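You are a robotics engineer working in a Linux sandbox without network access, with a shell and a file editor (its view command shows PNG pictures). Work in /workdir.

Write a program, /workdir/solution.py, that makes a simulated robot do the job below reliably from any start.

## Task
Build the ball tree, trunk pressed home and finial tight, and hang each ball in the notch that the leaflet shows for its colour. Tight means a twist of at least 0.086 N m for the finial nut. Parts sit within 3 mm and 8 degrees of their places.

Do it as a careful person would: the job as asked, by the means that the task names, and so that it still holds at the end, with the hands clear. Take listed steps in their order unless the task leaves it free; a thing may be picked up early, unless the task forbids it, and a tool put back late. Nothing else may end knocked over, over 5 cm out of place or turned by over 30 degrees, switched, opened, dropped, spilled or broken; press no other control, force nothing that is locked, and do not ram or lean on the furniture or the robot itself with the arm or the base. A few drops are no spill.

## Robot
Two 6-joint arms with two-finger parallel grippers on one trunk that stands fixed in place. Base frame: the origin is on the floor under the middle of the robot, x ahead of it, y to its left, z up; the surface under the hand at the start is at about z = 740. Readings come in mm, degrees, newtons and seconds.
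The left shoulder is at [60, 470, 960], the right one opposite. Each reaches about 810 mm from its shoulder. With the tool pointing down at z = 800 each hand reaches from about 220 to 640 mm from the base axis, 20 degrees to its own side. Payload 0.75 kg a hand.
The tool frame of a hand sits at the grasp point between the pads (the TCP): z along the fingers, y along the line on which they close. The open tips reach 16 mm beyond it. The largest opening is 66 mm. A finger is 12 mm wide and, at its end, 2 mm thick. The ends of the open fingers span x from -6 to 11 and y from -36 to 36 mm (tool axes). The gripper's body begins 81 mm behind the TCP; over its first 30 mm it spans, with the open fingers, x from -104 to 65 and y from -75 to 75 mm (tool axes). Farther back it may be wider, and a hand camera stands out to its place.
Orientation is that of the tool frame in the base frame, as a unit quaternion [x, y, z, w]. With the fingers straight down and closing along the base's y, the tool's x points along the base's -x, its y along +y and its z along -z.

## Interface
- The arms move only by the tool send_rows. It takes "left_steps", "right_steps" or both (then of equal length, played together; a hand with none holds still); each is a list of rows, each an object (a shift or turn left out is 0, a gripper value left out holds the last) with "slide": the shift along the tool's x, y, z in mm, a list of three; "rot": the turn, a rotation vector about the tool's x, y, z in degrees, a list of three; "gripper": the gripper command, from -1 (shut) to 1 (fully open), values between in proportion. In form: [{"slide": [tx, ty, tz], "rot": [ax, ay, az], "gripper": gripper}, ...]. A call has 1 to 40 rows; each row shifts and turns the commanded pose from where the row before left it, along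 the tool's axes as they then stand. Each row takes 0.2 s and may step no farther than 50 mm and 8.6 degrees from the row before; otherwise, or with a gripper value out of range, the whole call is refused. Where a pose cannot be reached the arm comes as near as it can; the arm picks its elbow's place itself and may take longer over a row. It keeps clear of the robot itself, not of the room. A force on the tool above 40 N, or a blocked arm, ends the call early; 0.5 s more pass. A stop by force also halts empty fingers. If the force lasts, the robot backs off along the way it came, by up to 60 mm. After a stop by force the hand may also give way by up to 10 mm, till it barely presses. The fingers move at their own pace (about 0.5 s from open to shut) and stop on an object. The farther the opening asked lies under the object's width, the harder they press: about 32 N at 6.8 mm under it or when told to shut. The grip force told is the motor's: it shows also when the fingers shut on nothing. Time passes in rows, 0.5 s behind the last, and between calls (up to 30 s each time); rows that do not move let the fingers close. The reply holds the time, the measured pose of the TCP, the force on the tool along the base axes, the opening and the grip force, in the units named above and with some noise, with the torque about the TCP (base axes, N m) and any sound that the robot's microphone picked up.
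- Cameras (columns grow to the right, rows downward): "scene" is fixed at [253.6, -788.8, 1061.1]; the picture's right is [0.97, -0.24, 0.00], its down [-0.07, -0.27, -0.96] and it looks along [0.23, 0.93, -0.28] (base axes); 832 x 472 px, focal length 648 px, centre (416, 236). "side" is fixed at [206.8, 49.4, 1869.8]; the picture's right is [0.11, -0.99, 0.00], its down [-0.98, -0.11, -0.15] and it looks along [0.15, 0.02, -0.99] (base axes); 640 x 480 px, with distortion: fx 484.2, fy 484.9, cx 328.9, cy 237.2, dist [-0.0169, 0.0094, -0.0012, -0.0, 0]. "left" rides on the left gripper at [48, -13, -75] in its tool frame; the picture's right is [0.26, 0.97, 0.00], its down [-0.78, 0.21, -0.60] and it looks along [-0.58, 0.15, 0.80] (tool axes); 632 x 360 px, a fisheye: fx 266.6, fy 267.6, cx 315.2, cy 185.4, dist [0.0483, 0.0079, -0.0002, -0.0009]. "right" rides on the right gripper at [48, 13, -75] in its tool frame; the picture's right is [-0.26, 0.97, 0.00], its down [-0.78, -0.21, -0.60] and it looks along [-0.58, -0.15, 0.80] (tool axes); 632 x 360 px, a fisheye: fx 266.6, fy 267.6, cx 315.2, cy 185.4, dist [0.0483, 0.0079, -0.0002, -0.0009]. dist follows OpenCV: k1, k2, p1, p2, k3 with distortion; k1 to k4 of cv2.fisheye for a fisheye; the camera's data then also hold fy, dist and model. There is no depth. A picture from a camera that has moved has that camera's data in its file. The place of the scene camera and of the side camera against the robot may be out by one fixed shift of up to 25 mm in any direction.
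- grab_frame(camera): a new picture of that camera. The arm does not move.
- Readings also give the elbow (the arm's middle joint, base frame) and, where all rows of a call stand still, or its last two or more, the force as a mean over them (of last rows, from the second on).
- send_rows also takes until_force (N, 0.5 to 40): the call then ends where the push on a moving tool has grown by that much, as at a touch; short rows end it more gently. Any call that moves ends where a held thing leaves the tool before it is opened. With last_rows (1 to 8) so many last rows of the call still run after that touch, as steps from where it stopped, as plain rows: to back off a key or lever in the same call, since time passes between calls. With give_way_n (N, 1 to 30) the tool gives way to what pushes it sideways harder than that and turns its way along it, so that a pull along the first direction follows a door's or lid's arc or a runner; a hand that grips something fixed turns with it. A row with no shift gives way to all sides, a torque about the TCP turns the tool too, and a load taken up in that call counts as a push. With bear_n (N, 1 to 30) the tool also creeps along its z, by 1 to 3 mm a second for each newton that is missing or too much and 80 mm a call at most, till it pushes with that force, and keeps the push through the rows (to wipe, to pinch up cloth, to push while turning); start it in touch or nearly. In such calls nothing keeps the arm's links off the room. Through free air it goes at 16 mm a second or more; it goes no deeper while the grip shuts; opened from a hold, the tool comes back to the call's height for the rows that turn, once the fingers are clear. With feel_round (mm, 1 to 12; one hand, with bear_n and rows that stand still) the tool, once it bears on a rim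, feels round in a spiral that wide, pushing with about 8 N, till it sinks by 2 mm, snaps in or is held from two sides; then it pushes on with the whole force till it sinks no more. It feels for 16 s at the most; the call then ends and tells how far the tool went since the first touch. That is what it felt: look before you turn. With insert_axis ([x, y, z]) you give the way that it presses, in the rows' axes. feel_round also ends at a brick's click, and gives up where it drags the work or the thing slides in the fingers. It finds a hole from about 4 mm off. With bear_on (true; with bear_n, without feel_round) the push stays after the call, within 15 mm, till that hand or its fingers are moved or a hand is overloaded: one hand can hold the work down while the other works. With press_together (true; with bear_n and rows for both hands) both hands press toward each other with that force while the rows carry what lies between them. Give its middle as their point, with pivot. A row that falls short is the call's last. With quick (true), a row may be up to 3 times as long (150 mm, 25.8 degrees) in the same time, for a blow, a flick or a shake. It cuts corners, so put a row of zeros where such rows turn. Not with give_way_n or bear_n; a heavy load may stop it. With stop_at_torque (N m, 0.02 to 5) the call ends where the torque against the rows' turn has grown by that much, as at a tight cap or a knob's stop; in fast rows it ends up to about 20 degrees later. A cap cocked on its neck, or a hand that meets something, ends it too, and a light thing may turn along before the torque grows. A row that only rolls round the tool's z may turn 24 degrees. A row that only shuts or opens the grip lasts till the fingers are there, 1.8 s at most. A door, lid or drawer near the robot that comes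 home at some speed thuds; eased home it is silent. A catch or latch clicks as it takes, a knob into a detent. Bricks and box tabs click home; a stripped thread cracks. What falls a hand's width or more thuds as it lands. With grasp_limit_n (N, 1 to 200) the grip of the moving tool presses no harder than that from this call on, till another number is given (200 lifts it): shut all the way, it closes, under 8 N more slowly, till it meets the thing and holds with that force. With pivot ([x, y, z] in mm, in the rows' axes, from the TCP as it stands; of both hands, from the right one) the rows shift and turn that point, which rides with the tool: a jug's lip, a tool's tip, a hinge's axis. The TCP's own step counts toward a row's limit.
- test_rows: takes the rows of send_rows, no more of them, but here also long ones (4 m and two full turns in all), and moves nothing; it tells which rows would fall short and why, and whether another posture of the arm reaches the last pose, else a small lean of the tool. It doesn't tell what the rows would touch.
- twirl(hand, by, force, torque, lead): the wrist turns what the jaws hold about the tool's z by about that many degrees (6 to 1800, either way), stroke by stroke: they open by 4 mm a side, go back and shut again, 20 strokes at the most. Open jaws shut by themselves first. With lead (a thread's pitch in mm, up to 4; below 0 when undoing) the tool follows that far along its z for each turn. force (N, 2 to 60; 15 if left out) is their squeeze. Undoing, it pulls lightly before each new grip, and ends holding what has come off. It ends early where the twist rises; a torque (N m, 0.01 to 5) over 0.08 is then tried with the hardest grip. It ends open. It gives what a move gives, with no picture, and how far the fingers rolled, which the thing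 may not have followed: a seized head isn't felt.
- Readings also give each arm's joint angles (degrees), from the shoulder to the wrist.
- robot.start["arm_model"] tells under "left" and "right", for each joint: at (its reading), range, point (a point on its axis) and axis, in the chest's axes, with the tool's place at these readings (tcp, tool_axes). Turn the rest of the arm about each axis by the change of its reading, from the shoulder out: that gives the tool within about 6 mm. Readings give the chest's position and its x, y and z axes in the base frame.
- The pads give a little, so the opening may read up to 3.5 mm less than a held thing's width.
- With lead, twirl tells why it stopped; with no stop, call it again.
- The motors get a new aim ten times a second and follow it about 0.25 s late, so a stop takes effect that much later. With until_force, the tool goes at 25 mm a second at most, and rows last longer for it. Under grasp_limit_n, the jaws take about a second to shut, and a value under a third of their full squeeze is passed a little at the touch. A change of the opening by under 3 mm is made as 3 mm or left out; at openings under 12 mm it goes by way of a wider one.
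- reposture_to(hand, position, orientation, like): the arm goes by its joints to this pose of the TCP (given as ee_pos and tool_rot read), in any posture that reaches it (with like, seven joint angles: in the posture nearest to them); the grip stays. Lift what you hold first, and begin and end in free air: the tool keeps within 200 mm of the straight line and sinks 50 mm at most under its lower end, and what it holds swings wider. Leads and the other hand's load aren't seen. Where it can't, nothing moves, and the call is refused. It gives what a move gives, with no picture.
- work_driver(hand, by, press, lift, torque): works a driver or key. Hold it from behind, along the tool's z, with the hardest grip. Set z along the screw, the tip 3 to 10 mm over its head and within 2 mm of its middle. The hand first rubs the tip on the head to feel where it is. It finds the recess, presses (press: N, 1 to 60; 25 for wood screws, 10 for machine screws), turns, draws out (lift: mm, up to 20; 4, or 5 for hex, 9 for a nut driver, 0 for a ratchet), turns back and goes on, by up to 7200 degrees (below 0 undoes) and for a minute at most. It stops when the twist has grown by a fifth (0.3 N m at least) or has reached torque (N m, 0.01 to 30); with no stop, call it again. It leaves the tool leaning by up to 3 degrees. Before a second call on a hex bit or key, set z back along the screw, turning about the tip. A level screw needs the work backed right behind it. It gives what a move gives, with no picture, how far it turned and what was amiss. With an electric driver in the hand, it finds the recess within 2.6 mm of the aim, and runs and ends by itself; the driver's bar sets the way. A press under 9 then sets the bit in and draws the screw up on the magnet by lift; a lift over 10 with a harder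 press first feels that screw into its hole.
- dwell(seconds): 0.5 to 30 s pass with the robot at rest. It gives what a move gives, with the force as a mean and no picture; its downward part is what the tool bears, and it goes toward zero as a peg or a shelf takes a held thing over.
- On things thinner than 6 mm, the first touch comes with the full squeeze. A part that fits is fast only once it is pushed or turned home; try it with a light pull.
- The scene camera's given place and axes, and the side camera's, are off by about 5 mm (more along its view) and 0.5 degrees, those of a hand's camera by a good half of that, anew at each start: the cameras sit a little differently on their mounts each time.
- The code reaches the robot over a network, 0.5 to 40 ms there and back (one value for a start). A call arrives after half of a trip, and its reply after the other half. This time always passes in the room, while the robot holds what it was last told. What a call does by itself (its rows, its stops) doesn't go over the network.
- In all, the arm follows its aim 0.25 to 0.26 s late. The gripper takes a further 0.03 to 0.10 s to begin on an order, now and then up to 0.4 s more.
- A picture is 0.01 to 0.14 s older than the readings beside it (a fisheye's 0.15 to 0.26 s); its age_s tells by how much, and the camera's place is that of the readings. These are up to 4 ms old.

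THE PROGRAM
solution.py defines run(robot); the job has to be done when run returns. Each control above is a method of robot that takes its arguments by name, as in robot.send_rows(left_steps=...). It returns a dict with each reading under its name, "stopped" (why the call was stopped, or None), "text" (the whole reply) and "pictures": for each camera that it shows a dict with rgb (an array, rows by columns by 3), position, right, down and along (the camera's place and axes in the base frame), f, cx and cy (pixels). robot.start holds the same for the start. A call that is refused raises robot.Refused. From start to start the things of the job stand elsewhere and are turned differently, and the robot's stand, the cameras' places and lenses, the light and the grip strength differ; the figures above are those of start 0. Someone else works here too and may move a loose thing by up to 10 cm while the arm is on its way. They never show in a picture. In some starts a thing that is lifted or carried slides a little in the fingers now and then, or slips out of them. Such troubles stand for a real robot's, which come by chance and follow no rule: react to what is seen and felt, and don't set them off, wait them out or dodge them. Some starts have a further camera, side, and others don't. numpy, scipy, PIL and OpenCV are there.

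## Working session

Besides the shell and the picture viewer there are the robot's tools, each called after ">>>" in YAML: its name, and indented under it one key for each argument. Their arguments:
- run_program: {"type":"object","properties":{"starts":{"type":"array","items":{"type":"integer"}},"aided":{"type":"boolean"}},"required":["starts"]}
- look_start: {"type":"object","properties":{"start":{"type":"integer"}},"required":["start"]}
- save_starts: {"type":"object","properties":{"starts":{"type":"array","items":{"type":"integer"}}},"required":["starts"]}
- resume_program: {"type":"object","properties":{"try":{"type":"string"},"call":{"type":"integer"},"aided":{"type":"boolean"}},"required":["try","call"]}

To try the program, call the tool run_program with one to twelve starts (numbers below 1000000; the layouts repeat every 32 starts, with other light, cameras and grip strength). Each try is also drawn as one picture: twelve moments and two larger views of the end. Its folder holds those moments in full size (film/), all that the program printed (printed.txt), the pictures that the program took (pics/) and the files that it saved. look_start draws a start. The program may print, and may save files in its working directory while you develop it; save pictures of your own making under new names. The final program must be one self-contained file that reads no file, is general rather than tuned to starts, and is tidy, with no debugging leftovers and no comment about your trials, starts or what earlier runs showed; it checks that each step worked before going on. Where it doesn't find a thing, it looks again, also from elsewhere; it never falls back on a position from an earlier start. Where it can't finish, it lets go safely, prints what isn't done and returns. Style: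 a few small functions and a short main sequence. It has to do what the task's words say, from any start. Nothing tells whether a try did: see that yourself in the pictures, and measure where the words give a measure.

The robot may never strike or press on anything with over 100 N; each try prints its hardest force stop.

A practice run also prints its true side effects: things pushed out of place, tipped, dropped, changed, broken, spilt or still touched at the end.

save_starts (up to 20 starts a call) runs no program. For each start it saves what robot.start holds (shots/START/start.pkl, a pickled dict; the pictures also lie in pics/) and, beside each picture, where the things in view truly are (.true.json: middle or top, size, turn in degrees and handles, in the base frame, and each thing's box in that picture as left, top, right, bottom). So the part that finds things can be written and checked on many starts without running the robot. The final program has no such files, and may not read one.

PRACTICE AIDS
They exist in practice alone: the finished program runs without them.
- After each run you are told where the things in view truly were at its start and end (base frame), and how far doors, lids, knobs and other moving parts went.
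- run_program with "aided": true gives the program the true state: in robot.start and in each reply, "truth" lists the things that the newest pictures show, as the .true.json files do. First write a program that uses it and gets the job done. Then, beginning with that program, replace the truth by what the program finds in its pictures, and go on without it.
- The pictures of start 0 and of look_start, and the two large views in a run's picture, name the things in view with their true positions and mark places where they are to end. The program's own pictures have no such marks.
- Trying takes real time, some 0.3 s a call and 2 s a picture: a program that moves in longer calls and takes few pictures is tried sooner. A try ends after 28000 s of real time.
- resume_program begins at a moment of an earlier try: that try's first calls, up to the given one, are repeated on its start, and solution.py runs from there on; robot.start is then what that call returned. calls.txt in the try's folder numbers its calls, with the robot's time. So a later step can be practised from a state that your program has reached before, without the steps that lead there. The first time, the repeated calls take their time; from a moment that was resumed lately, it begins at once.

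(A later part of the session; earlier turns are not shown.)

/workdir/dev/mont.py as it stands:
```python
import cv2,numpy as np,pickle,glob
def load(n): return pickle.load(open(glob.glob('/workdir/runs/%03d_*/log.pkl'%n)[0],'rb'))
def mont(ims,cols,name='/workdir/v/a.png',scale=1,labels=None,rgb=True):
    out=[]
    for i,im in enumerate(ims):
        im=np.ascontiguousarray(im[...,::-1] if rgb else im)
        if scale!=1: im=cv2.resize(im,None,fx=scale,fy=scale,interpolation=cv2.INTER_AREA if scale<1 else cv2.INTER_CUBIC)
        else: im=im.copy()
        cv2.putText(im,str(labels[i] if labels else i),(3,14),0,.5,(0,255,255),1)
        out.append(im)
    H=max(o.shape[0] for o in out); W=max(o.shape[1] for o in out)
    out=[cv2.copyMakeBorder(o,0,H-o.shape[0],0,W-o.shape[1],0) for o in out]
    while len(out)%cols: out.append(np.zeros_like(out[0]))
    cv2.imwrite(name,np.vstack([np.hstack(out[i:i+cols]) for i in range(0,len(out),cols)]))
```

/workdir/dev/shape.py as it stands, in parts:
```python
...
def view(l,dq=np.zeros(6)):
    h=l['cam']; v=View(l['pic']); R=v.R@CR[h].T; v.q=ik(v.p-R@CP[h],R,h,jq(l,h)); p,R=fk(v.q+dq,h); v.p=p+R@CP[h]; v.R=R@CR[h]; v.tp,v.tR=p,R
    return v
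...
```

View /workdir/v/a.png

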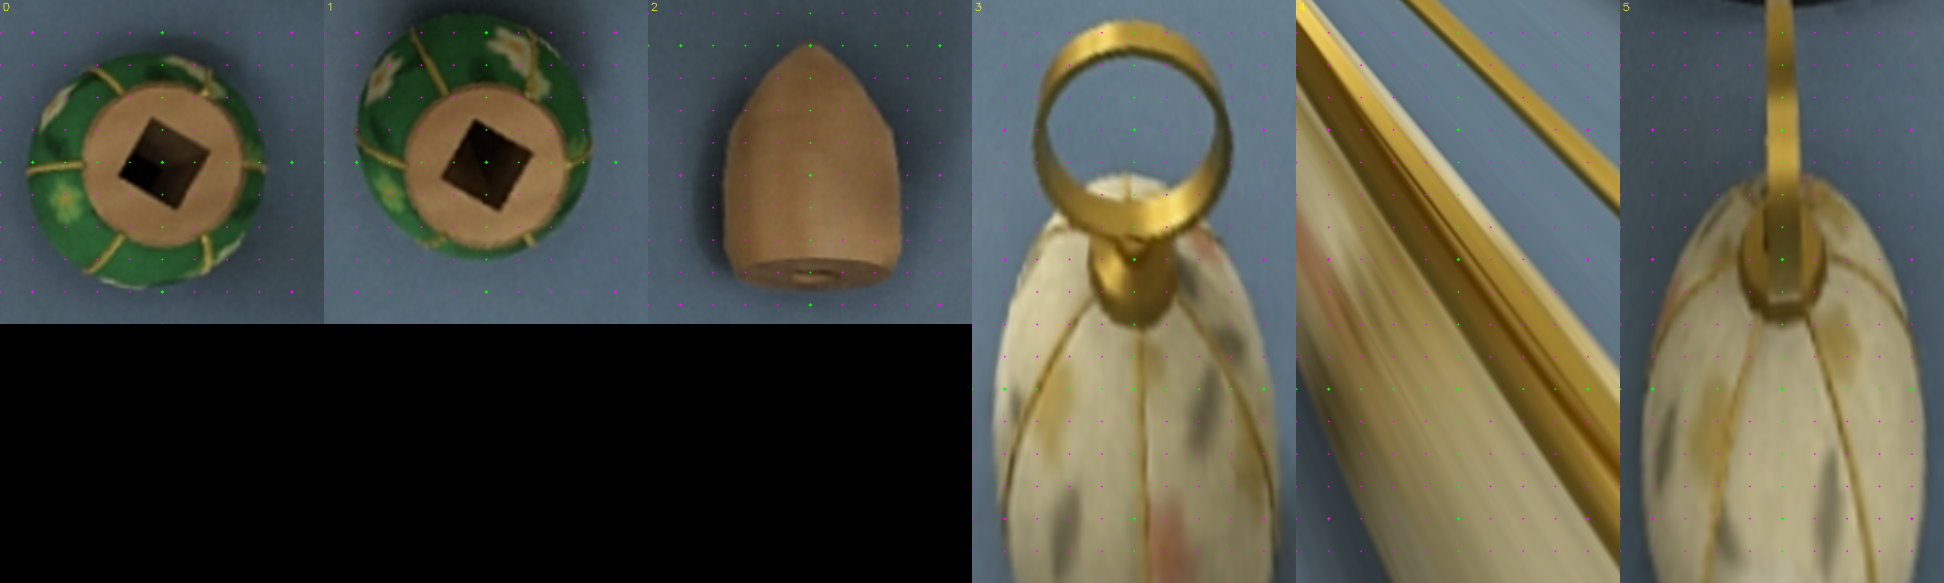

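View /workdir/v/b.png

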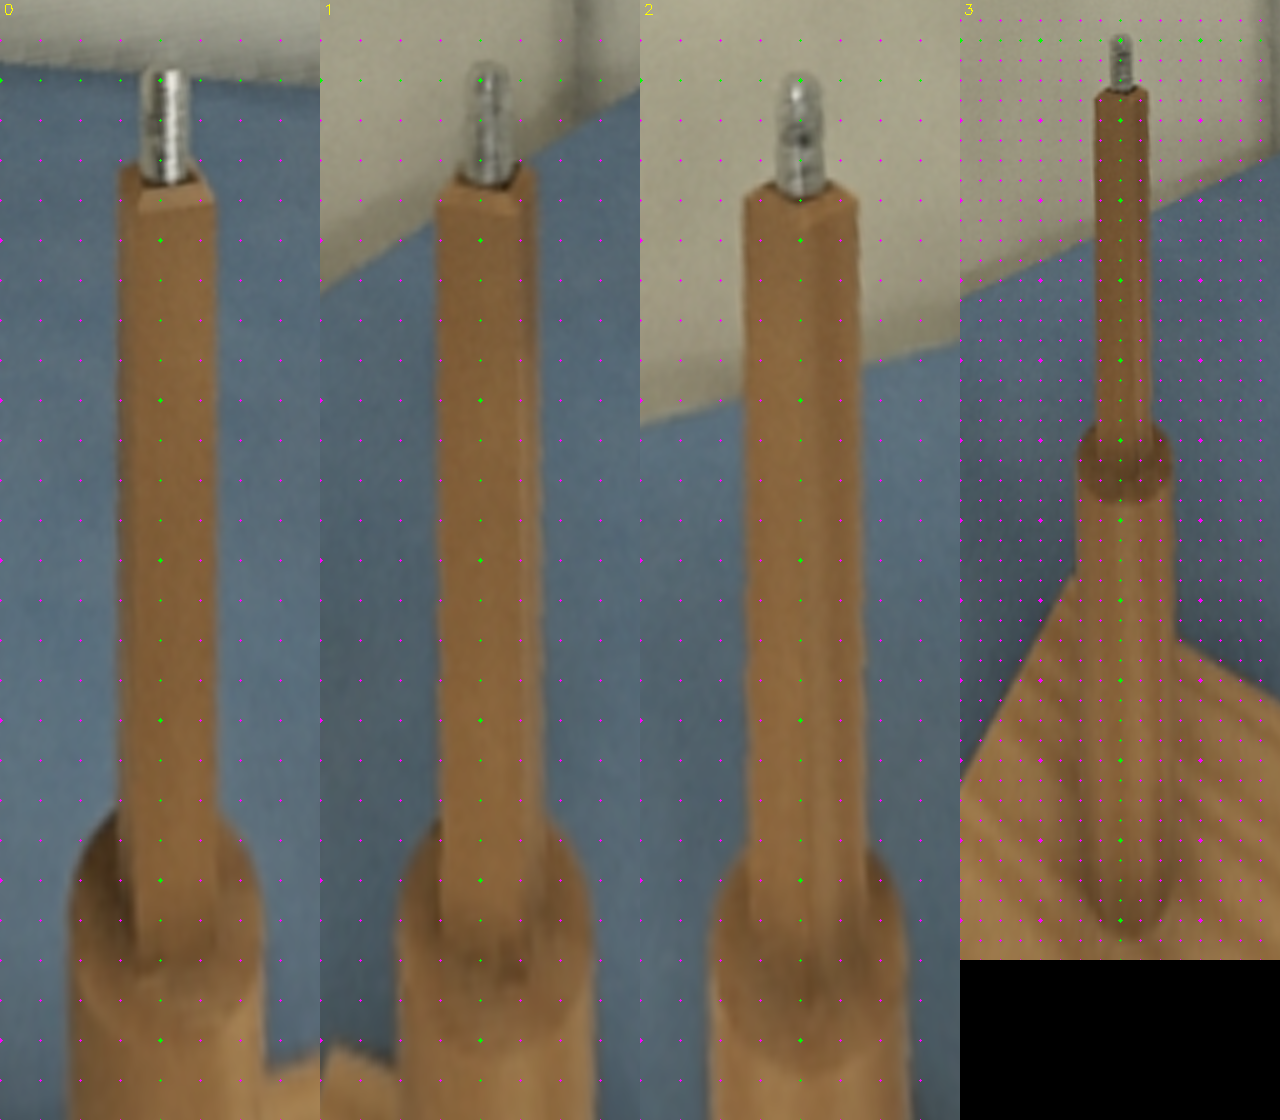

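```bash
mkdir -p /workdir/src; cd /workdir/src; cat > 10_geometry.py <<'E'
"""Builds the ball tree and hangs its balls.

Lengths are in mm and angles in degrees. A pose is a pair (position, rotation matrix) in the base frame.
"""
import itertools

import cv2
import numpy as np
from scipy.optimize import least_squares
from scipy.spatial import cKDTree
from scipy.spatial.transform import Rotation

X, Y, Z = np.eye(3)
FLAT = X + Y
TABLE = 740.0
SHOULDER = {"left": np.array([60, 470, 960.0]), "right": np.array([60, -470, 960.0])}
JOINT_SIGN = {"left": np.array([-1, 1, 1, -1, 1, -1]), "right": np.ones(6)}
JOINT_LOW = np.array([-170, -100, 24, -170, -100, -168])
JOINT_HIGH = np.array([170, 66, 170, 170, 120, 168])
ELBOW, FOREARM, WRIST = np.array([59.55, 0, 300]), 300.0, 200.0


class Trouble(Exception):
    """A step did not work."""


# ---------------------------------------------------------------- geometry

def unit(v):
    v = np.asarray(v, float)
    return v / (np.linalg.norm(v, axis=-1, keepdims=True) + 1e-12)


def norm(v):
    return np.linalg.norm(v, axis=-1)


def turn(vector):
    return cv2.Rodrigues(np.radians(np.asarray(vector, float)))[0]


def turn_vector(R):
    return np.degrees(Rotation.from_matrix(R).as_rotvec())


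def heading(v):
    return np.degrees(np.arctan2(v[1], v[0]))


def angle(a, b):
    return np.degrees(np.arccos(np.clip(unit(a) @ unit(b), -1, 1)))


def frame(z, x):
    """The rotation with this z axis and an x axis near the given one."""
    y = unit(np.cross(z, x))
    return np.stack([np.cross(y, unit(z)), y, unit(z)], 1)


def compose(a, b):
    return a[0] + a[1] @ b[0], a[1] @ b[1]


def inverse(a):
    return -a[1].T @ a[0], a[1].T


def shifted(pose, by):
    return pose[0] + by, pose[1]


def placed(pose, points):
    return np.asarray(points, float) @ pose[1].T + pose[0]


def between(a, b, step=25, swing=6):
    """Poses along the straight way from a (left out) to b."""
    spin = turn_vector(b[1] @ a[1].T)
    n = int(max(norm(b[0] - a[0]) / step, norm(spin) / swing)) + 1
    return [(a[0] + (b[0] - a[0]) * t, turn(spin * t) @ a[1]) for t in np.arange(1, n + 1) / n]


def downward(yaw, lean=0, roll=0):
    """Fingers down, leaning toward the heading yaw; without roll the camera is on the lower side."""
    return turn(Z * yaw) @ turn(Y * (180 - lean)) @ turn(Z * roll)


def forward(q, side):
    R = turn(Z * q[0]) @ turn(Y * q[1])
    p = SHOULDER[side] + R @ ELBOW
    R = R @ turn(Y * q[2])
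    p = p + R[:, 2] * FOREARM
    R = R @ turn(Z * q[3]) @ turn(Y * q[4]) @ turn(Z * q[5])
    return p + R[:, 2] * WRIST, R


def backward(pose, side):
    """The joint angles for a pose of the tool, or None beyond the arm's reach."""
    w = pose[0] - pose[1][:, 2] * WRIST - SHOULDER[side]
    upper = norm(ELBOW)
    c = (w @ w - upper ** 2 - FOREARM ** 2) / (2 * upper * FOREARM)
    if abs(c) > 1:
        return None
    bend, crank = np.arccos(c), np.arctan2(ELBOW[0], ELBOW[2])
    rise = np.arctan2(norm(w[:2]), w[2]) - np.arctan2(FOREARM * np.sin(bend), upper + FOREARM * c) - crank
    M = (turn(Z * heading(w)) @ turn(Y * np.degrees(rise + bend + crank))).T @ pose[1]
    return np.degrees([np.arctan2(w[1], w[0]), rise, bend + crank, np.arctan2(M[1, 2], M[0, 2]),
                       np.arccos(np.clip(M[2, 2], -1, 1)), np.arctan2(M[2, 1], -M[2, 0])])
E
cat > 20_camera.py <<'E'


# ---------------------------------------------------------------- pictures

CHANNELS = np.array([[1 / 3, 1 / 3, 1 / 3], [1, 0, -1], [-.5, 1, -.5]], np.float32)


def camera_pose(picture):
    u, _, v = np.linalg.svd(np.array([picture["right"], picture["down"], picture["along"]]).T)
    return np.array(picture["position"], float), u @ v


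def tool_reading(reply, side):
    return np.array(reply[side + "_ee_pos"]), Rotation.from_quat(reply[side + "_tool_rot"]).as_matrix()


def sample(image, uv, outside=0):
    flat = uv.reshape(-1, 2).astype(np.float32)
    padded = np.concatenate([flat, np.zeros((256 - len(flat) % 256, 2), np.float32)]).reshape(-1, 256, 2)
    found = cv2.remap(image, padded, None, cv2.INTER_LINEAR, borderMode=cv2.BORDER_CONSTANT, borderValue=outside)
    return found.reshape(padded.size // 2, -1)[:len(flat)].reshape(uv.shape[:-1] + image.shape[2:])


class View:
    """A picture from a hand's fisheye camera, with the joint readings at which it was taken."""

    def __init__(self, picture, hand):
        self.rgb = picture["rgb"]
        self.focal = np.array([picture["f"], picture["fy"]])
        self.centre = np.array([picture["cx"], picture["cy"]])
        self.bend = np.r_[np.array(picture["dist"])[::-1], 1]
        self.hand = hand
        self.q = backward(compose(camera_pose(picture), inverse(hand.lens)), hand.side)
        self.place()
        smooth = cv2.GaussianBlur(self.rgb.astype(np.float32), (0, 0), .6)
        self.channels = smooth @ CHANNELS.T
        soft = cv2.GaussianBlur(smooth, (0, 0), 1)
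        dark = ((soft.max(2) < 75) & (np.ptp(soft, axis=2) < 18)).astype(np.uint8)
        _, label, stats, _ = cv2.connectedComponentsWithStats(dark)
        self.hidden = cv2.dilate(dark * (stats[label, 4] > 1500), np.ones((5, 5), np.uint8)).astype(np.float32)

    def place(self):
        self.tool = self.hand.true_pose(self.q)
        self.eye, self.axes = compose(self.tool, self.hand.true_lens())

    def project(self, points):
        local = (points - self.eye) @ self.axes
        r = norm(local[..., :2]) + 1e-9
        t = np.minimum(np.arctan2(r, local[..., 2]), 1.6)
        return local[..., :2] * (t * np.polyval(self.bend, t * t) / r)[..., None] * self.focal + self.centre

    def ray(self, uv):
        m = (np.asarray(uv, float) - self.centre) / self.focal
        t = r = norm(m)[..., None]
        for _ in range(8):
            t = r / np.polyval(self.bend, t * t)
        return np.concatenate([unit(m) * np.sin(t), np.cos(t)], -1) @ self.axes.T
E
cat > 30_contours.py <<'E'


# ---------------------------------------------------------------- outlines of the parts
# An outline is an array with a row for each point: place, tangent, outward direction and kind of edge.

WOOD, HOLE, BRASS, ANY = range(4)
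BASE_HIGH, BOARD_HIGH, BLOCK_HIGH, HUB_HIGH, BEAD_HIGH = 28, 20, 26, 14, 32
TRUNK_LONG, TENON, STUD, SHANK = 219, 20, 13, 93
BALL, RING, RING_BORE, RING_UP, TAIL = 21, 15, 13.3, 40, 29
BOARD_HOLES = np.array([[x, y, 0] for x in (-102, -34, 34, 102) for y in (-36, 36)])
NUT_PROFILE = [(12, 0), (13.5, 3), (13.5, 13), (12.3, 21), (7.5, 29), (.5, 35)]


def outline(points, tangent, outward, kind):
    shape = points.shape
    return np.c_[points, np.broadcast_to(tangent, shape), np.broadcast_to(outward, shape), np.full(shape[0], kind)]


def moved(rows, pose):
    return np.c_[placed(pose, rows[:, :3]), rows[:, 3:6] @ pose[1].T, rows[:, 6:9] @ pose[1].T, rows[:, 9]]


def spokes(n):
    t = np.arange(n) * 2 * np.pi / n
    return np.c_[np.cos(t), np.sin(t), 0 * t]


def segment(a, b, outward, kind, step):
    n = max(2, int(norm(b - a) / step))
    return outline(a + np.outer(np.arange(1, n + 1) / (n + 1), b - a), unit(b - a), outward, kind)


def circle(centre, radius, kind, n):
    out = spokes(n)
    return outline(centre + out * radius, np.cross(Z, out), -out if kind == HOLE else out, kind)


def square_hole(z, half):
    return np.concatenate([segment(Z * z + half * (a - b), Z * z + half * (a + b), -a, HOLE, 1.2)
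                           for a, b in ((X, Y), (Y, X), (-X, Y), (-Y, X))])


def box(low, high, eye, step):
    corners = np.array([low, high], float)
    seen = np.array([eye < corners[0], eye > corners[1]])
    rows = [np.zeros((0, 10))]
    for k, u, v in itertools.product(range(3), (0, 1), (0, 1)):
        i, j = (k + 1) % 3, (k + 2) % 3
        if seen[u, i] != seen[v, j]:
            ends, out = corners.copy(), np.zeros(3)
            ends[:, i], ends[:, j], out[i], out[j] = corners[u, i], corners[v, j], 2 * u - 1, 2 * v - 1
            rows.append(segment(*ends, out, WOOD, step))
    return np.concatenate(rows)


def lathe(profile, eye, kind=WOOD, n=48, step=2):
    """The silhouette of a convex turned shape; its profile lists (radius, height) from the bottom up."""
    rz = np.array([(0, profile[0][1]), *profile, (0, profile[-1][1])], float)
    normal = unit(np.diff(rz, axis=0)[:, ::-1] * [1, -1])
    out, rows = spokes(n), []
    seen = normal[:, :1] * (out @ eye - rz[:-1, :1]) + normal[:, 1:] * (eye[2] - rz[:-1, 1:]) > 0
    for i in range(1, len(rz) - 1):
        rim, mean = out[seen[i - 1] != seen[i]], normal[i - 1] + normal[i]
        rows.append(outline(rim * rz[i, 0] + Z * rz[i, 1], np.cross(Z, rim), rim * mean[0] + Z * mean[1], kind))
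        c = (rz[i, 0] - normal[i, 1] * (eye[2] - rz[i, 1]) / (normal[i, 0] + 1e-9)) / (norm(eye[:2]) + 1e-9)
        for sign in (-1, 1) if abs(c) < 1 and i < len(rz) - 2 else ():
            e = turn(Z * (heading(eye) + sign * np.degrees(np.arccos(c))))[:, 0]
            ends = np.outer(rz[i:i + 2, 0], e) + np.outer(rz[i:i + 2, 1], Z)
            rows.append(segment(*ends, e * normal[i, 0] + Z * normal[i, 1], kind, step))
    return np.concatenate(rows)


def sphere(centre, radius, eye, n=48):
    axes, k = frame(eye - centre, [.3, .9, .1]), min(radius / norm(eye - centre), .99)
    out = spokes(n) @ axes.T
    return outline(centre + radius * (out * np.sqrt(1 - k * k) + axes[:, 2] * k), np.cross(axes[:, 2], out), out, ANY)


def behind_sphere(points, centre, radius, eye):
    way = unit(points - eye)
    along = way @ (centre - eye)
    return (norm(eye + way * along[:, None] - centre) < radius) & (along < norm(points - eye))


def base_outline(eye):
    """Origin: the mouth of the socket."""
    return np.concatenate([lathe([(70, -24), (70, -3), (67, 0)], eye, n=96), square_hole(0, 7.2)])


def board_outline(eye):
    """Origin: the middle of the top."""
    return np.concatenate([box([-135, -66, -BOARD_HIGH], [135, 66, 0], eye, 6)]
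                          + [circle(hole, 10.8, HOLE, 16) for hole in BOARD_HOLES])


def block_outline(eye):
    """Origin: the middle of the top."""
    return box([-40, -40, -BLOCK_HIGH], [40, 40, 0], eye, 3)


def trunk_outline(eye):
    """Origin: the shoulder above the tenon."""
    top = TRUNK_LONG - TENON
    step = top - STUD - SHANK
    return np.concatenate([lathe([(12, 0), (12, step)], eye, n=24, step=3),
                           box([-5, -5, step], [5, 5, top - STUD - 1.5], eye, 2.5),
                           lathe([(3, top - STUD), (3, top)], eye, ANY, n=12)])


def arm_outline(eye):
    """Origin: the middle of the hub. The bar runs along x."""
    rows = [box([-13, -13, -7], [13, 13, 7], eye, 1.5), square_hole(7 * np.sign(eye[2]), 5.5)]
    for sign, (a, b) in itertools.product((-1, 1), ((20, 62), (78, 114), (130, 140))):
        piece = box([min(sign * a, sign * b), -3, -7], [max(sign * a, sign * b), 3, 5], eye, 4)
        rows.append(piece[(abs(piece[:, 3]) > .5) | (abs(piece[:, 0]) > 139)])
    return np.concatenate(rows)


def bead_outline(eye):
    """Origin: the middle."""
    ball, top = sphere(0 * Z, 20.3, eye), BEAD_HIGH / 2 * np.sign(eye[2])
    face = [circle(Z * top, 12.5, WOOD, 32), square_hole(top, 5.5)] if abs(eye[2]) > 25 else []
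    return np.concatenate([ball[abs(ball[:, 2]) < BEAD_HIGH / 2]] + face)


def nut_outline(eye):
    """Origin: the middle. The tip points along z."""
    return lathe([(r, z - 14) for r, z in NUT_PROFILE], eye)


def ring_outline(eye):
    """Origin: the middle of the ring, whose axis is x. The ball lies along -z."""
    out = np.roll(spokes(32), 1, axis=1)
    out = out[out[:, 2] > -.9]
    tangent, rows = np.cross(X, out), []
    across = unit(np.cross(tangent, out * RING - eye))
    for way in (across, -across):
        radius = np.where((way * out).sum(1) > 0, RING, RING_BORE)
        rows.append(outline(out * radius[:, None] + X * 2.2 * np.sign(way[:, :1]), tangent, way, BRASS))
    rows = np.concatenate(rows)
    return rows[~behind_sphere(rows[:, :3], -Z * RING_UP, BALL + 1, eye)]


def ball_outline(eye):
    return np.concatenate([ring_outline(eye), sphere(-Z * RING_UP, BALL, eye)])


# ---------------------------------------------------------------- fitting outlines to pictures

def find_edges(view, rows, reach):
    """Seeks an edge across each outline point: normals, pixels found, their weights, and what is in sight."""
    points, kind = rows[:, :3], rows[:, 9:]
    uv = view.project(points)
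    side = np.cross(rows[:, 3:6], points - view.eye)
    side = unit(side * np.sign((side * rows[:, 6:9]).sum(1))[:, None])
    tangent = unit(view.project(points + .2 * rows[:, 3:6]) - uv)
    normal = tangent[:, ::-1] * [1, -1]
    normal *= np.sign(((view.project(points + .2 * side) - uv) * normal).sum(1))[:, None]
    steps = np.arange(-reach - 1.5, reach + 1.6, .5)
    line = uv[:, None] + normal[:, None] * steps[:, None]
    profile = sum(sample(view.channels, line + tangent[:, None] * k) for k in (-1, 0, 1)) / 3
    light, red, green = np.moveaxis(profile[:, :-4] - profile[:, 4:], 2, 0) / (profile[..., 0].mean(1)[:, None] + 15)
    size = np.sqrt(light ** 2 + red ** 2 + 2 * green ** 2)
    edge = np.select([kind == WOOD, kind == HOLE, kind == BRASS],
                     [np.maximum(red, 0) + .15 * size, light, .7 * red + green], size).clip(0)
    steps, hidden = steps[2:-2], sample(view.hidden, line[:, 2:-2], 1) > .1
    peak = np.pad((edge[:, 1:-1] >= edge[:, :-2]) & (edge[:, 1:-1] > edge[:, 2:]), ((0, 0), (1, 1)))
    merit = (peak & ~hidden) * (np.minimum(edge, .35) + .1 * edge) * (1 - .5 * (steps / (reach + .5)) ** 2)
    i, k = merit.argmax(1).clip(1, len(steps) - 2), np.arange(len(uv))
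    a, b, c = edge[k, i - 1], edge[k, i], edge[k, i + 1]
    offset = steps[i] + .5 * np.clip(.5 * (a - c) / (a - 2 * b + c - 1e-9), -.5, .5)
    seen = ~hidden[:, len(steps) // 2]
    return normal, uv + normal * offset[:, None], np.clip((b - .04) / .16, 0, 1) * (merit[k, i] > 0) * seen, seen


class Fit:
    """The pose near a guess at which an outline meets the edges in some views, and a score from 0 to 1.

    The spread tells how far the guess may be out: mm along, then degrees about the base's axes.
    """

    def __init__(self, views, shape, guess, spread, reaches=(8, 5, 3, 2, 2)):
        prior, change = np.diag(1 / np.array(spread, float) ** 2), np.zeros(6)
        self.pose = guess
        for reach in reaches:
            slope, error, weight, seen = map(np.concatenate, zip(*[self.measure(v, shape, reach) for v in views]))
            step = np.zeros(6)
            for scale in (reach / 2, reach / 3, reach / 4, reach / 4):
                trust = weight / (1 + ((error - slope @ step) / scale) ** 2) ** 2 / max(.5, scale) ** 2
                step = np.linalg.solve(slope.T @ (slope * trust[:, None]) + prior,
                                       slope.T @ (trust * error) - prior @ change)
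            change += step
            self.pose = guess[0] + change[:3], turn(change[3:]) @ guess[1]
        self.good = weight * (abs(error - slope @ step) < 1 + .3 * (len(views) > 1))
        self.seen = seen.mean()
        self.score = self.good.sum() / max(seen.sum(), .25 * len(seen))

    def measure(self, view, shape, reach):
        own = shape(placed(inverse(self.pose), view.eye))
        rows = moved(own, self.pose)
        normal, found, weight, seen = find_edges(view, rows, reach)
        self.edges = own[:, :3], normal, found
        uv = view.project(rows[:, :3])
        slope = np.stack([((view.project(rows[:, :3] + .1 * e) - uv) * normal).sum(1) / .1 for e in (X, Y, Z)], 1)
        slope = np.c_[slope, np.radians(np.cross(rows[:, :3] - self.pose[0], slope))]
        return slope, ((found - uv) * normal).sum(1), weight, seen
E
cat > 40_hand.py <<'E'


# ---------------------------------------------------------------- moving a hand

LENS_AXES = np.array([[-.2551, .9669, -.0004], [-.7754, -.2048, -.5973], [-.5776, -.1521, .802]]).T
FRICTION = np.array([.3, .62, .42, .1, .1, .25])
OPEN = 66.0


class Hand:
    """An arm with its gripper and camera. Poses are true ones: the errors of the readings are taken out."""

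    def __init__(self, robot, side):
        self.robot, self.side = robot, side
        mirror = np.diag([1, -1 if side == "left" else 1, 1])
        axes = mirror @ LENS_AXES @ np.diag([mirror[1, 1], 1, 1])
        self.lens = mirror @ [48.65, 12.47, -74.24], frame(axes[:, 2], axes[:, 0])
        self.errors = np.zeros(12)
        self.sag = np.zeros(6)
        self.read(robot.start)
        self.command = tool_reading(robot.start, side)

    def true_pose(self, q):
        return forward(q + self.errors[:6], self.side)

    def true_lens(self):
        return self.lens[0] + self.errors[6:9], turn(self.errors[9:12]) @ self.lens[1]

    @property
    def pose(self):
        return self.true_pose(self.q)

    def joints(self, pose):
        """The readings at which the tool has this pose, or None if the arm cannot get there."""
        q = backward(pose, self.side)
        if q is None:
            return None
        q = q - self.errors[:6]
        return q if (q > JOINT_LOW).all() and (q < JOINT_HIGH).all() and q[4] > 8 else None

    def read(self, reply):
        self.q = backward(tool_reading(reply, self.side), self.side)
        if self.q is None:
            self.q = np.delete(reply[self.side + "_joint angles"], 2) * JOINT_SIGN[self.side]
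        self.width = reply[self.side + "_grip_width"]
        self.force = np.array(reply[self.side + "_contact_force"])
        self.reply = reply

    def follows(self, q, command):
        """Where friction lets joints at q come to rest under a commanded pose."""
        aim = backward(command, self.side)
        return q if aim is None else np.clip(q, aim + self.sag - FRICTION, aim + self.sag + FRICTION)

    def send(self, commands, opening=None, free=True, **options):
        """Sends commanded poses as rows; tells whether they all ran. Moves in free air refine the sag."""
        poses, expected = [self.command], self.q
        for command in commands:
            poses += between(poses[-1], command, 48, 8.3)
            expected = self.follows(expected, command)
        rows = [{"slide": (a[1].T @ (b[0] - a[0])).tolist(), "rot": turn_vector(a[1].T @ b[1]).tolist()}
                for a, b in zip(poses, poses[1:])]
        if opening is not None:
            rows[0]["gripper"] = float(np.clip(2 * opening / OPEN - 1, -1, 1))
        for i in range(0, len(rows), 40):
            self.read(self.robot.send_rows(**{self.side + "_steps": rows[i:i + 40]}, **options))
            if self.reply["stopped"]:
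                self.command = tool_reading(self.reply, self.side)
                return False
        self.command = poses[-1]
        if free:
            self.sag += .6 * np.clip(self.q - expected, -1.5, 1.5)
        return True

    def track(self, path, **options):
        """Follows joint readings, each commanded ahead by the friction that will hold it back."""
        q, way, commands = self.q, np.zeros(6), []
        for i, goal in enumerate(path):
            ahead = path[min(i + 2, len(path) - 1)] - q
            way = np.where(abs(ahead) > .12, np.sign(ahead), way)
            commands.append(forward(goal - self.sag + way * FRICTION, self.side))
            q = goal
        return self.send(commands + commands[-1:], **options)

    def line(self, *poses, step=25, **options):
        """Moves straight through the poses."""
        path = [self.joints(pose) for a, b in zip((self.pose,) + poses, poses) for pose in between(a, b, step)]
        if path[-1] is None:
            raise Trouble("the %s hand cannot reach there" % self.side)
        return self.track([q for q in path if q is not None], **options)

    def swing(self, *poses, **options):
        """Moves through the poses by the shortest way for the joints."""
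        path = [self.q]
        for goal in map(self.joints, poses):
            if goal is None:
                raise Trouble("the %s hand cannot reach there" % self.side)
            path += list(np.linspace(path[-1], goal, int(max(abs(goal - path[-1]) / [4, 4, 4, 7, 7, 7])) + 2)[1:])
        return self.track(path[1:], **options)

    def trim(self, goal, point=0 * Z, within=.7, tries=4):
        """Brings a point of the tool to the goal by shifts alone, which are finer than turns."""
        for _ in range(tries):
            if norm(placed(self.pose, point) - goal) < within:
                return
            command = self.command
            for _ in range(40):
                miss = goal - placed(self.true_pose(self.follows(self.q, command)), point)
                command = shifted(command, .5 * miss)
            self.send(between(self.command, command, 3) + [command])

    def grip(self, opening, force=200):
        self.send([self.command] * 3, opening, free=False, grasp_limit_n=force)

    def look(self):
        self.read(self.robot.dwell(seconds=.5))
        return View(self.robot.grab_frame(camera=self.side)["pictures"][self.side], self)

    def facing(self, target, R, distance):
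        """The pose with this orientation from which the camera sees the target between the fingers."""
        sight = unit([-.42, -self.lens[0][1] / 90, .9])
        return target - R @ (self.lens[0] + sight * distance), R

    def bearing(self, point):
        return heading(point - SHOULDER[self.side])
E
cd ../dev; cat > lib.py <<'E'
import glob,pickle,time,sys,os
for _f in sorted(glob.glob('/workdir/src/*.py')): exec(compile(open(_f).read(),_f,'exec'))
from mont import mont
np.set_printoptions(suppress=True,precision=1,linewidth=200)
class Logged:
    def __init__(s,robot):
        s._r=robot; s.start=robot.start; s.Refused=robot.Refused; s._f=open('log.pk','wb'); s.n=0; s._w('start',{},robot.start); s.truth=robot.start.get('truth'); s.out=open('out.txt','w')
    def _w(s,name,k,r):
        r=dict(r); r['pictures']={c:dict(p,rgb=cv2.imencode('.png',p['rgb'])[1]) for c,p in r['pictures'].items()}
        pickle.dump((name,k,r),s._f); s._f.flush()
    def note(s,**k): pickle.dump(('note',k,{}),s._f)
    def say(s,*a): print('[%d]'%s.n,*a,file=s.out,flush=True)
    def __getattr__(s,name):
        def call(**k):
            r=getattr(s._r,name)(**k); s.n+=1; s._w(name,k,r); s.truth=r.get('truth') or s.truth
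            if r.get('stopped'): s.say('STOP',r['stopped'])
            return r
        return call
def loadlog(path):
    if isinstance(path,int): path=glob.glob('/workdir/runs/%03d_*/log.pk'%path)[0]
    elif isinstance(path,tuple): path='/workdir/runs/%03d_start%d/log.pk'%path
    out=[]
    with open(path,'rb') as f:
        while True:
            try: n,k,r=pickle.load(f)
            except EOFError: return out
            for p in r.get('pictures',{}).values(): p['rgb']=cv2.imdecode(p['rgb'],1)
            out.append((n,k,r))
class Stub: pass
def views(n):
    L=loadlog(n); rb=Stub(); rb.start=L[0][2]; H={h:Hand(rb,h) for h in SHOULDER}; out=[]; tag=''; last=L[0][2]; i=0
    for name,k,r in L[1:]:
        if name=='note':
            if 'cal' in k: H[k['h']].errors=k['cal'][:12]
            tag=k.get('tag',tag); continue
        i+=1
        if name=='grab_frame':
            c=k['camera']; pic=r['pictures'][c]
            if c in H: v=View(pic,H[c])
            else: v=Stub(); v.rgb=pic['rgb']
            v.pic=pic; v.tag=tag; v.truth=r.get('truth'); v.last=last; v.n=i; v.cam=c; out.append(v)
        elif 'time' in r: last=r
    return out
def overlay(v,items,scale=2,crop=None):
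    im=cv2.resize(v.rgb,None,fx=scale,fy=scale,interpolation=cv2.INTER_CUBIC); U=[]
    for shape,pose in items:
        uv=v.project(placed(pose,shape(placed(inverse(pose),v.eye))[:,:3])); U.append(uv)
        for u in uv: cv2.circle(im,tuple(np.round(((u+.5)*scale-.5)*8).astype(int).clip(-99999,99999).tolist()),5,(255,0,255),-1,cv2.LINE_AA,3)
    if crop:
        U=np.concatenate(U); lo=np.maximum(U.min(0)-crop,0); hi=U.max(0)+crop; a=(lo*scale).astype(int); b=(hi*scale).astype(int); im=im[a[1]:b[1],a[0]:b[0]]
    return im
def rect(v,o,a,b,ra,rb,s=8,grid=5):
    A=np.arange(ra[0]*s,ra[1]*s)/s; B=np.arange(rb[1]*s,rb[0]*s,-1)/s
    P=np.array(o,float)+A[None,:,None]*np.array(a)+B[:,None,None]*np.array(b)
    im=cv2.remap(v.rgb,v.project(P).astype(np.float32),None,cv2.INTER_CUBIC)
    for x in range(int(np.ceil(ra[0]/grid))*grid,ra[1],grid):
        for y in range(int(np.ceil(rb[0]/grid))*grid,rb[1],grid): cv2.circle(im,(int((x-ra[0])*s),int((rb[1]-y)*s)),2 if x%(4*grid)==0 and y%(4*grid)==0 else 1,(255,0,255) if x and y else (0,255,0),-1)
    return im
def truths(T):
    out={}
    for t in T or []: out.setdefault(t['name'],[]).append(t)
    return out
def brief(T,*names):
    return '; '.join('%s %s y%d t%d'%(t['name'],np.int_(t['centre']),t['yaw'],t['tilt']) for t in T or [] if any(n in t['name'] for n in names))
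def show(pose): return '%s yaw %.1f z %s'%(pose[0],heading(pose[1][:,0]),np.round(np.degrees(np.arcsin(pose[1][:,2].clip(-1,1))),1))
E
cat > b7.py <<'E'
from lib import *
V=[v for v in views(12) if v.tag]; ims=[]
def t(vs,shape,g,sp,r=(10,6,3,2,2)):
    t0=time.time(); f=Fit(vs,shape,g,sp,r); print(shape.__name__,show(f.pose),'%.2f %.2f %.2fs'%(f.score,f.seen,time.time()-t0)); ims.append(overlay(vs[-1],[(shape,f.pose)],3,12)); return f
t(V[1:2],arm_outline,(np.array([583,365,747.]),turn(Z*7)),[5,5,1,1,1,3]); ims.pop()
t(V[5:6],bead_outline,(np.array([342,371,756.]),turn(Z*-121)),[5,5,1,1,1,9])
t(V[5:7],bead_outline,(np.array([342,371,756.]),turn(Z*-121)),[5,5,1,1,1,9])
for i in (7,8,9): t(V[i:i+1],nut_outline,(np.array([288,286,753.]),turn(Z*-21)@turn(Y*98)),[5,5,1,3,3,9])
for i in (10,11,12): t(V[i:i+1],ball_outline,(np.array([377,175,809.]),turn(Z*-77)),[5,5,3,3,3,9])
t(V[16:17],block_outline,(np.array([415,588,766.]),turn(Z*-66)),[5,5,1,1,1,9])
for i in (13,16): t(V[i:i+1],trunk_outline,(np.array([415,588,766.]),turn(Z*-66)),[3,3,3,1,1,3])
mont([cv2.resize(i,None,fx=min(1,480/i.shape[0]),fy=min(1,480/i.shape[0]),interpolation=cv2.INTER_AREA) for i in ims],4)
E
python b7.py
```

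```text
arm_outline [581.2 365.6 746. ] yaw 7.9 z [-0.3 -0.5 89.4] 0.92 0.58 0.03s
bead_outline [342.  371.3 756.1] yaw -119.9 z [-0.7 -0.4 89.1] 0.91 1.00 0.01s
bead_outline [341.6 371.2 756.6] yaw -120.0 z [-0.1 -0.2 89.8] 0.95 0.91 0.01s
nut_outline [288.1 286.2 753. ] yaw 159.8 z [ 68.5 -19.9  -7.8] 1.00 0.28 0.01s
nut_outline [287.  286.3 754.4] yaw 159.7 z [ 68.  -20.   -8.8] 0.97 0.72 0.02s
nut_outline [288.3 286.2 754.3] yaw 159.6 z [ 68.8 -20.2  -6.1] 0.94 1.00 0.01s
ball_outline [376.8 175.4 809.7] yaw -78.4 z [-0.7  0.3 89.2] 0.68 1.00 0.01s
ball_outline [376.8 175.6 809.4] yaw -76.3 z [-0.3  0.1 89.6] 0.81 1.00 0.01s
ball_outline [375.8 175.  809.4] yaw -77.2 z [-2.4 -0.1 87.6] 0.75 1.00 0.01s
block_outline [415.6 591.8 766.7] yaw -65.1 z [-0.3  0.5 89.4] 0.46 1.00 0.01s
trunk_outline [414.8 589.2 768.1] yaw -64.5 z [-0.6 -0.  89.4] 0.64 0.90 0.02s
trunk_outline [415.8 588.9 766.9] yaw -67.4 z [-0.4  0.2 89.5] 0.60 1.00 0.02s
```

View /workdir/v/a.png

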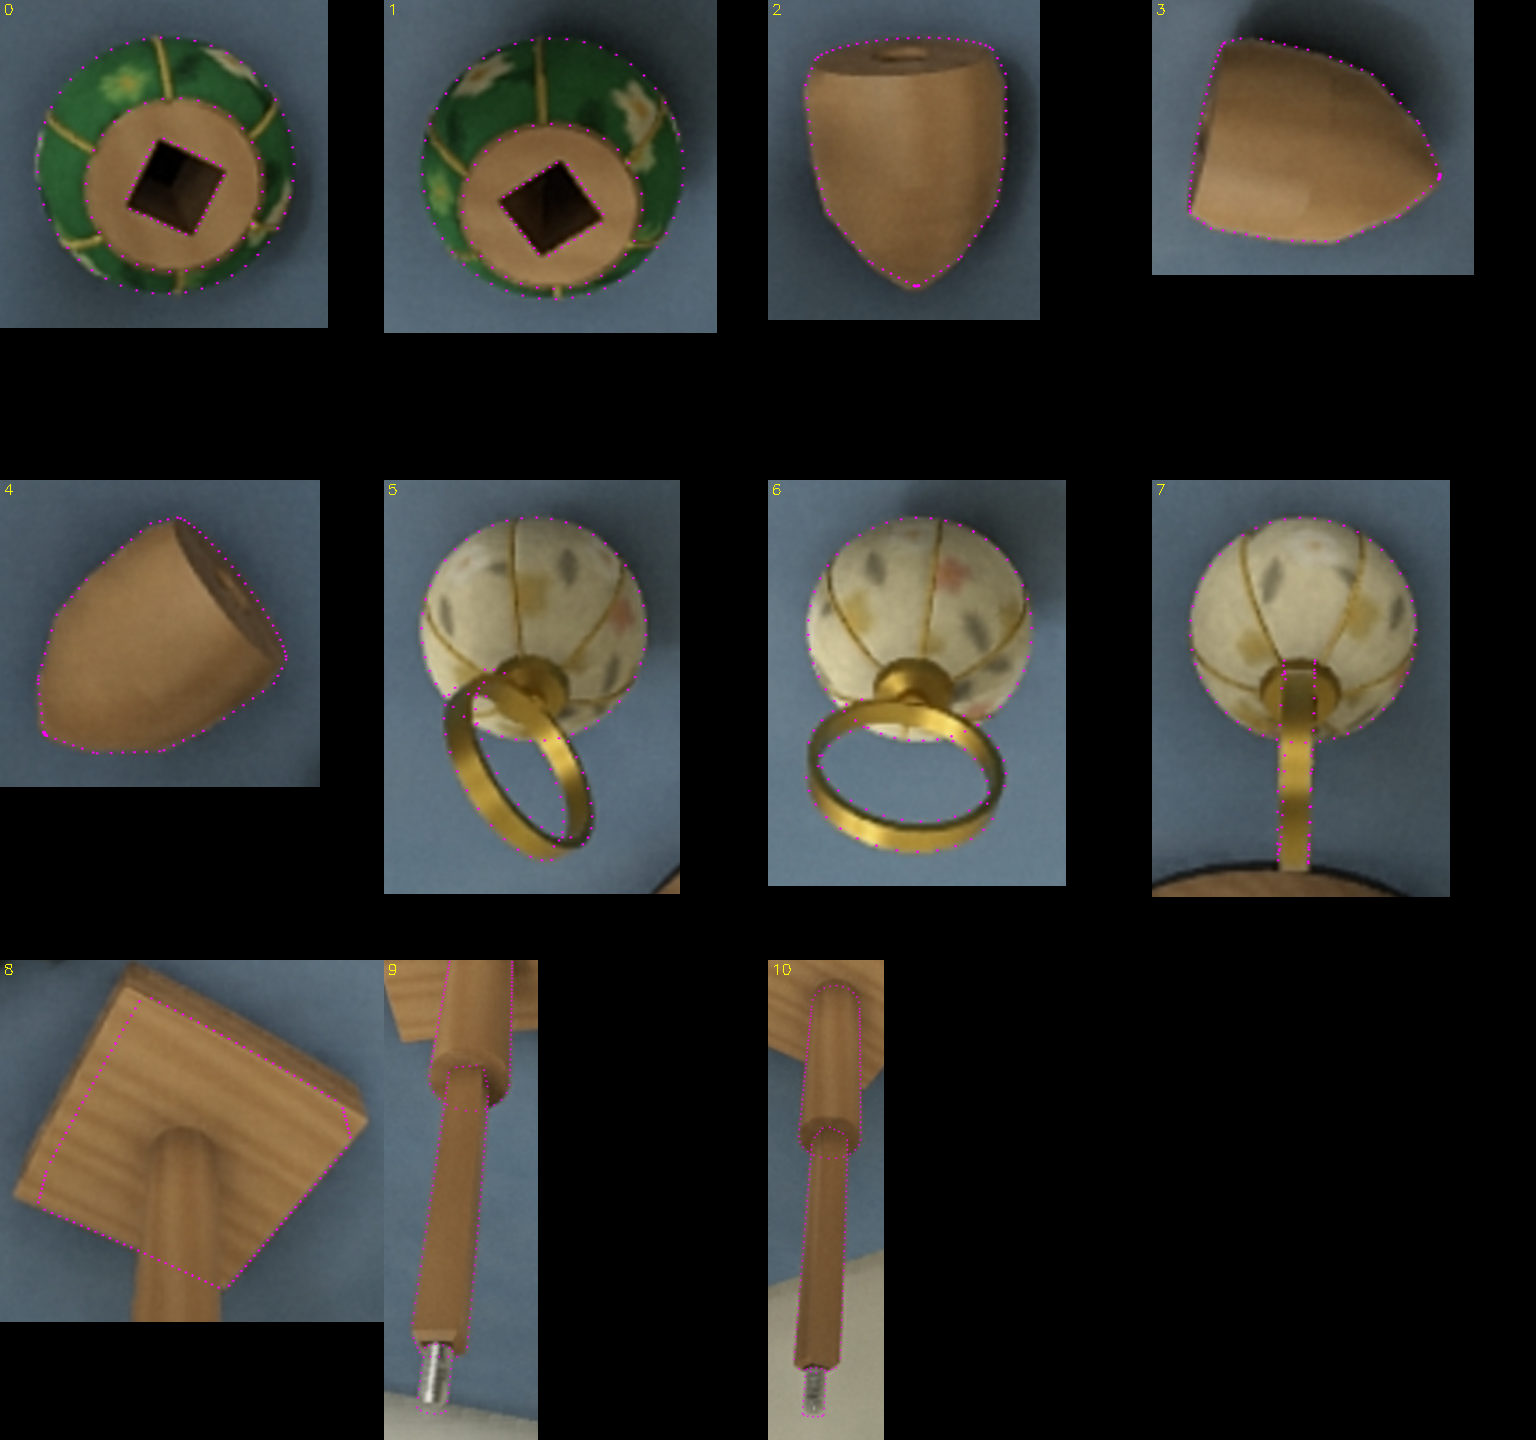

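```bash
cd /workdir/dev; sed -i 's/box(\[-40, -40, -BLOCK_HIGH\], \[40, 40, 0\]/box([-45, -45, -BLOCK_HIGH], [45, 45, 0]/' ../src/30_contours.py; cat > b8.py <<'E'
from lib import *
np.set_printoptions(precision=2)
V=views(12); h=V[0].hand
things=[(base_outline,(np.array([543,203,768.]),turn(Z*-151)),range(0,9)),(arm_outline,(np.array([586,363,747.]),turn(Z*7)),range(9,14)),(bead_outline,(np.array([346,370,756.]),turn(Z*-121)),(14,15)),(ball_outline,(np.array([381,175,809.]),turn(Z*-77)),(19,20,21)),(trunk_outline,(np.array([419,583,766.]),turn(Z*-66)),(22,23,24,25)),(block_outline,(np.array([419,583,766.]),turn(Z*-66)),(25,))]
O=[]
for k,(sh,pose,idx) in enumerate(things):
    for i in idx:
        f=Fit([V[i]],sh,shifted(pose,np.array([-4,3,0])),[5,5,3,2,2,2],(12,8,5,3,2,2)); m=f.good>.5; O.append((V[i],min(k,4),[e[m] for e in f.edges]))
f0=V[0].focal.copy(); c0=V[0].centre.copy()
def fwd(q,x):
    q=q+x[:6]; r=np.radians(q); a=r[1]+r[2]; R=forward(q,'left')[1]
    g5=np.sin(a)*np.cos(r[4])*np.cos(r[3])+np.cos(a)*np.sin(r[4])
    q=q+np.array([0,x[12]*(np.sin(r[1]+.2)+.6*np.sin(a)),x[13]*np.sin(a),x[14]*np.sin(a)*np.sin(r[3])*np.sin(r[4]),x[15]*g5,0])
    R=turn(x[22:25]*[1,1,0])@turn(Z*q[0])@turn(Y*q[1]); p=SHOULDER['left']+x[25:28]+R@(ELBOW+[0,0,x[16]]); R=R@turn(Y*q[2]); p=p+R[:,2]*(300+x[17]); R=R@turn(Z*q[3])@turn(Y*q[4])@turn(Z*q[5])
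    return p+R[:,2]*200,R
def run(name,**on):
    sig=np.r_[[3]*6,[3]*3,[.3]*3,[on.get('grav',1e-4)]*4,[on.get('link',1e-4)]*2,[on.get('f',1e-4)]*2,[on.get('c',1e-4)]*2,[on.get('tilt',1e-4)]*3,[on.get('sh',1e-4)]*3,np.tile([on.get('obj',.3)]*2+[.1,.1,.1,.4],5)]
    def res(y):
        x=y*sig; out=[]
        for v,k,(P,n,u) in O:
            v.eye,v.axes=compose(fwd(v.q,x),(h.lens[0]+x[6:9],turn(x[9:12])@h.lens[1])); v.focal=f0*(1+x[18]/100); v.centre=c0+x[20:22]
            d=x[28+6*k:34+6*k]; p,R=things[k][1]; e=((v.project(placed((p+d[:3],turn(d[3:])@R),P))-u)*n).sum(1); out.append(e/np.sqrt(len(e))*6)
        res.e=np.array([norm(o)/6 for o in out]); return np.concatenate(out+[y])
    s=least_squares(res,np.zeros(len(sig))); res(s.x); x=s.x*sig
    print(name,'cost %.0f rms %.2f'%(s.cost,np.sqrt(np.mean(res.e**2))),x[:6],x[6:12],x[12:28][sig[12:28]>1e-3]); return res.e
run('plain'); run('free',obj=10); run('grav',grav=2); run('link',link=5); run('f',f=2,c=3); run('base',tilt=1,sh=5); run('grav+f',grav=2,f=2,c=3); run('grav+base',grav=2,tilt=1,sh=5); print(run('all',grav=2,f=2,c=3,link=5,tilt=1,sh=5))
E
python b8.py
```

```text
plain cost 614 rms 0.84 [-0.4  -0.09 -0.07  1.86  1.46 -1.81] [-4.99  1.82  4.29  0.57  0.55 -0.02] []
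free cost 74 rms 0.40 [-0.39 -0.22  0.47  1.86  1.72 -1.4 ] [-2.77  0.98  2.86  0.24  0.02 -0.02] []
grav cost 365 rms 0.61 [-0.43  0.74 -0.43  1.87  1.71 -1.58] [-4.44  2.31  4.59  0.68  0.4  -0.03] [-0.47 -0.2   0.08  0.64]
link cost 354 rms 0.55 [-0.4  -0.21 -0.    1.81  1.9  -1.48] [-4.07  1.67  4.59  0.47  0.33 -0.02] [2.02 3.82]
f cost 611 rms 0.85 [-0.4  -0.11 -0.06  1.86  1.46 -1.87] [-4.98  1.89  4.17  0.29  0.21 -0.02] [0.03 0.   0.94 2.08]
base cost 78 rms 0.40 [-0.58 -0.16  0.56  1.85  1.65 -1.38] [-2.68  0.98  3.02  0.25  0.   -0.02] [ 0.   -0.05  0.    8.2  -1.81  0.74]
grav+f cost 359 rms 0.61 [-0.43  0.69 -0.37  1.87  1.69 -1.84] [-3.86  2.44  3.46  0.12  0.22 -0.03] [-0.46 -0.23  0.05  0.66  0.78  0.    2.77  2.02]
grav+base cost 77 rms 0.40 [-0.57 -0.19  0.61  1.85  1.74 -1.36] [-2.75  0.96  2.44  0.23  0.03 -0.02] [ 0.03 -0.12  0.04 -0.12 -0.01 -0.07  0.    8.22 -1.81 -0.18]
all cost 68 rms 0.38 [-0.57  0.09  0.7   1.85  1.72 -1.39] [-2.76  1.18  1.94  0.13  0.04 -0.02] [-0.25 -0.57  0.08 -0.14 -0.22 -3.14  0.01  0.    0.8   0.16  0.08  0.2   0.    9.48 -2.22 -1.65]
[0.24 0.32 0.31 0.35 0.26 0.31 0.17 0.24 0.28 0.3  0.33 0.39 0.33 0.42 0.46 0.46 0.54 0.39 0.53 0.4  0.38 0.37 0.47 0.5 ]
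```

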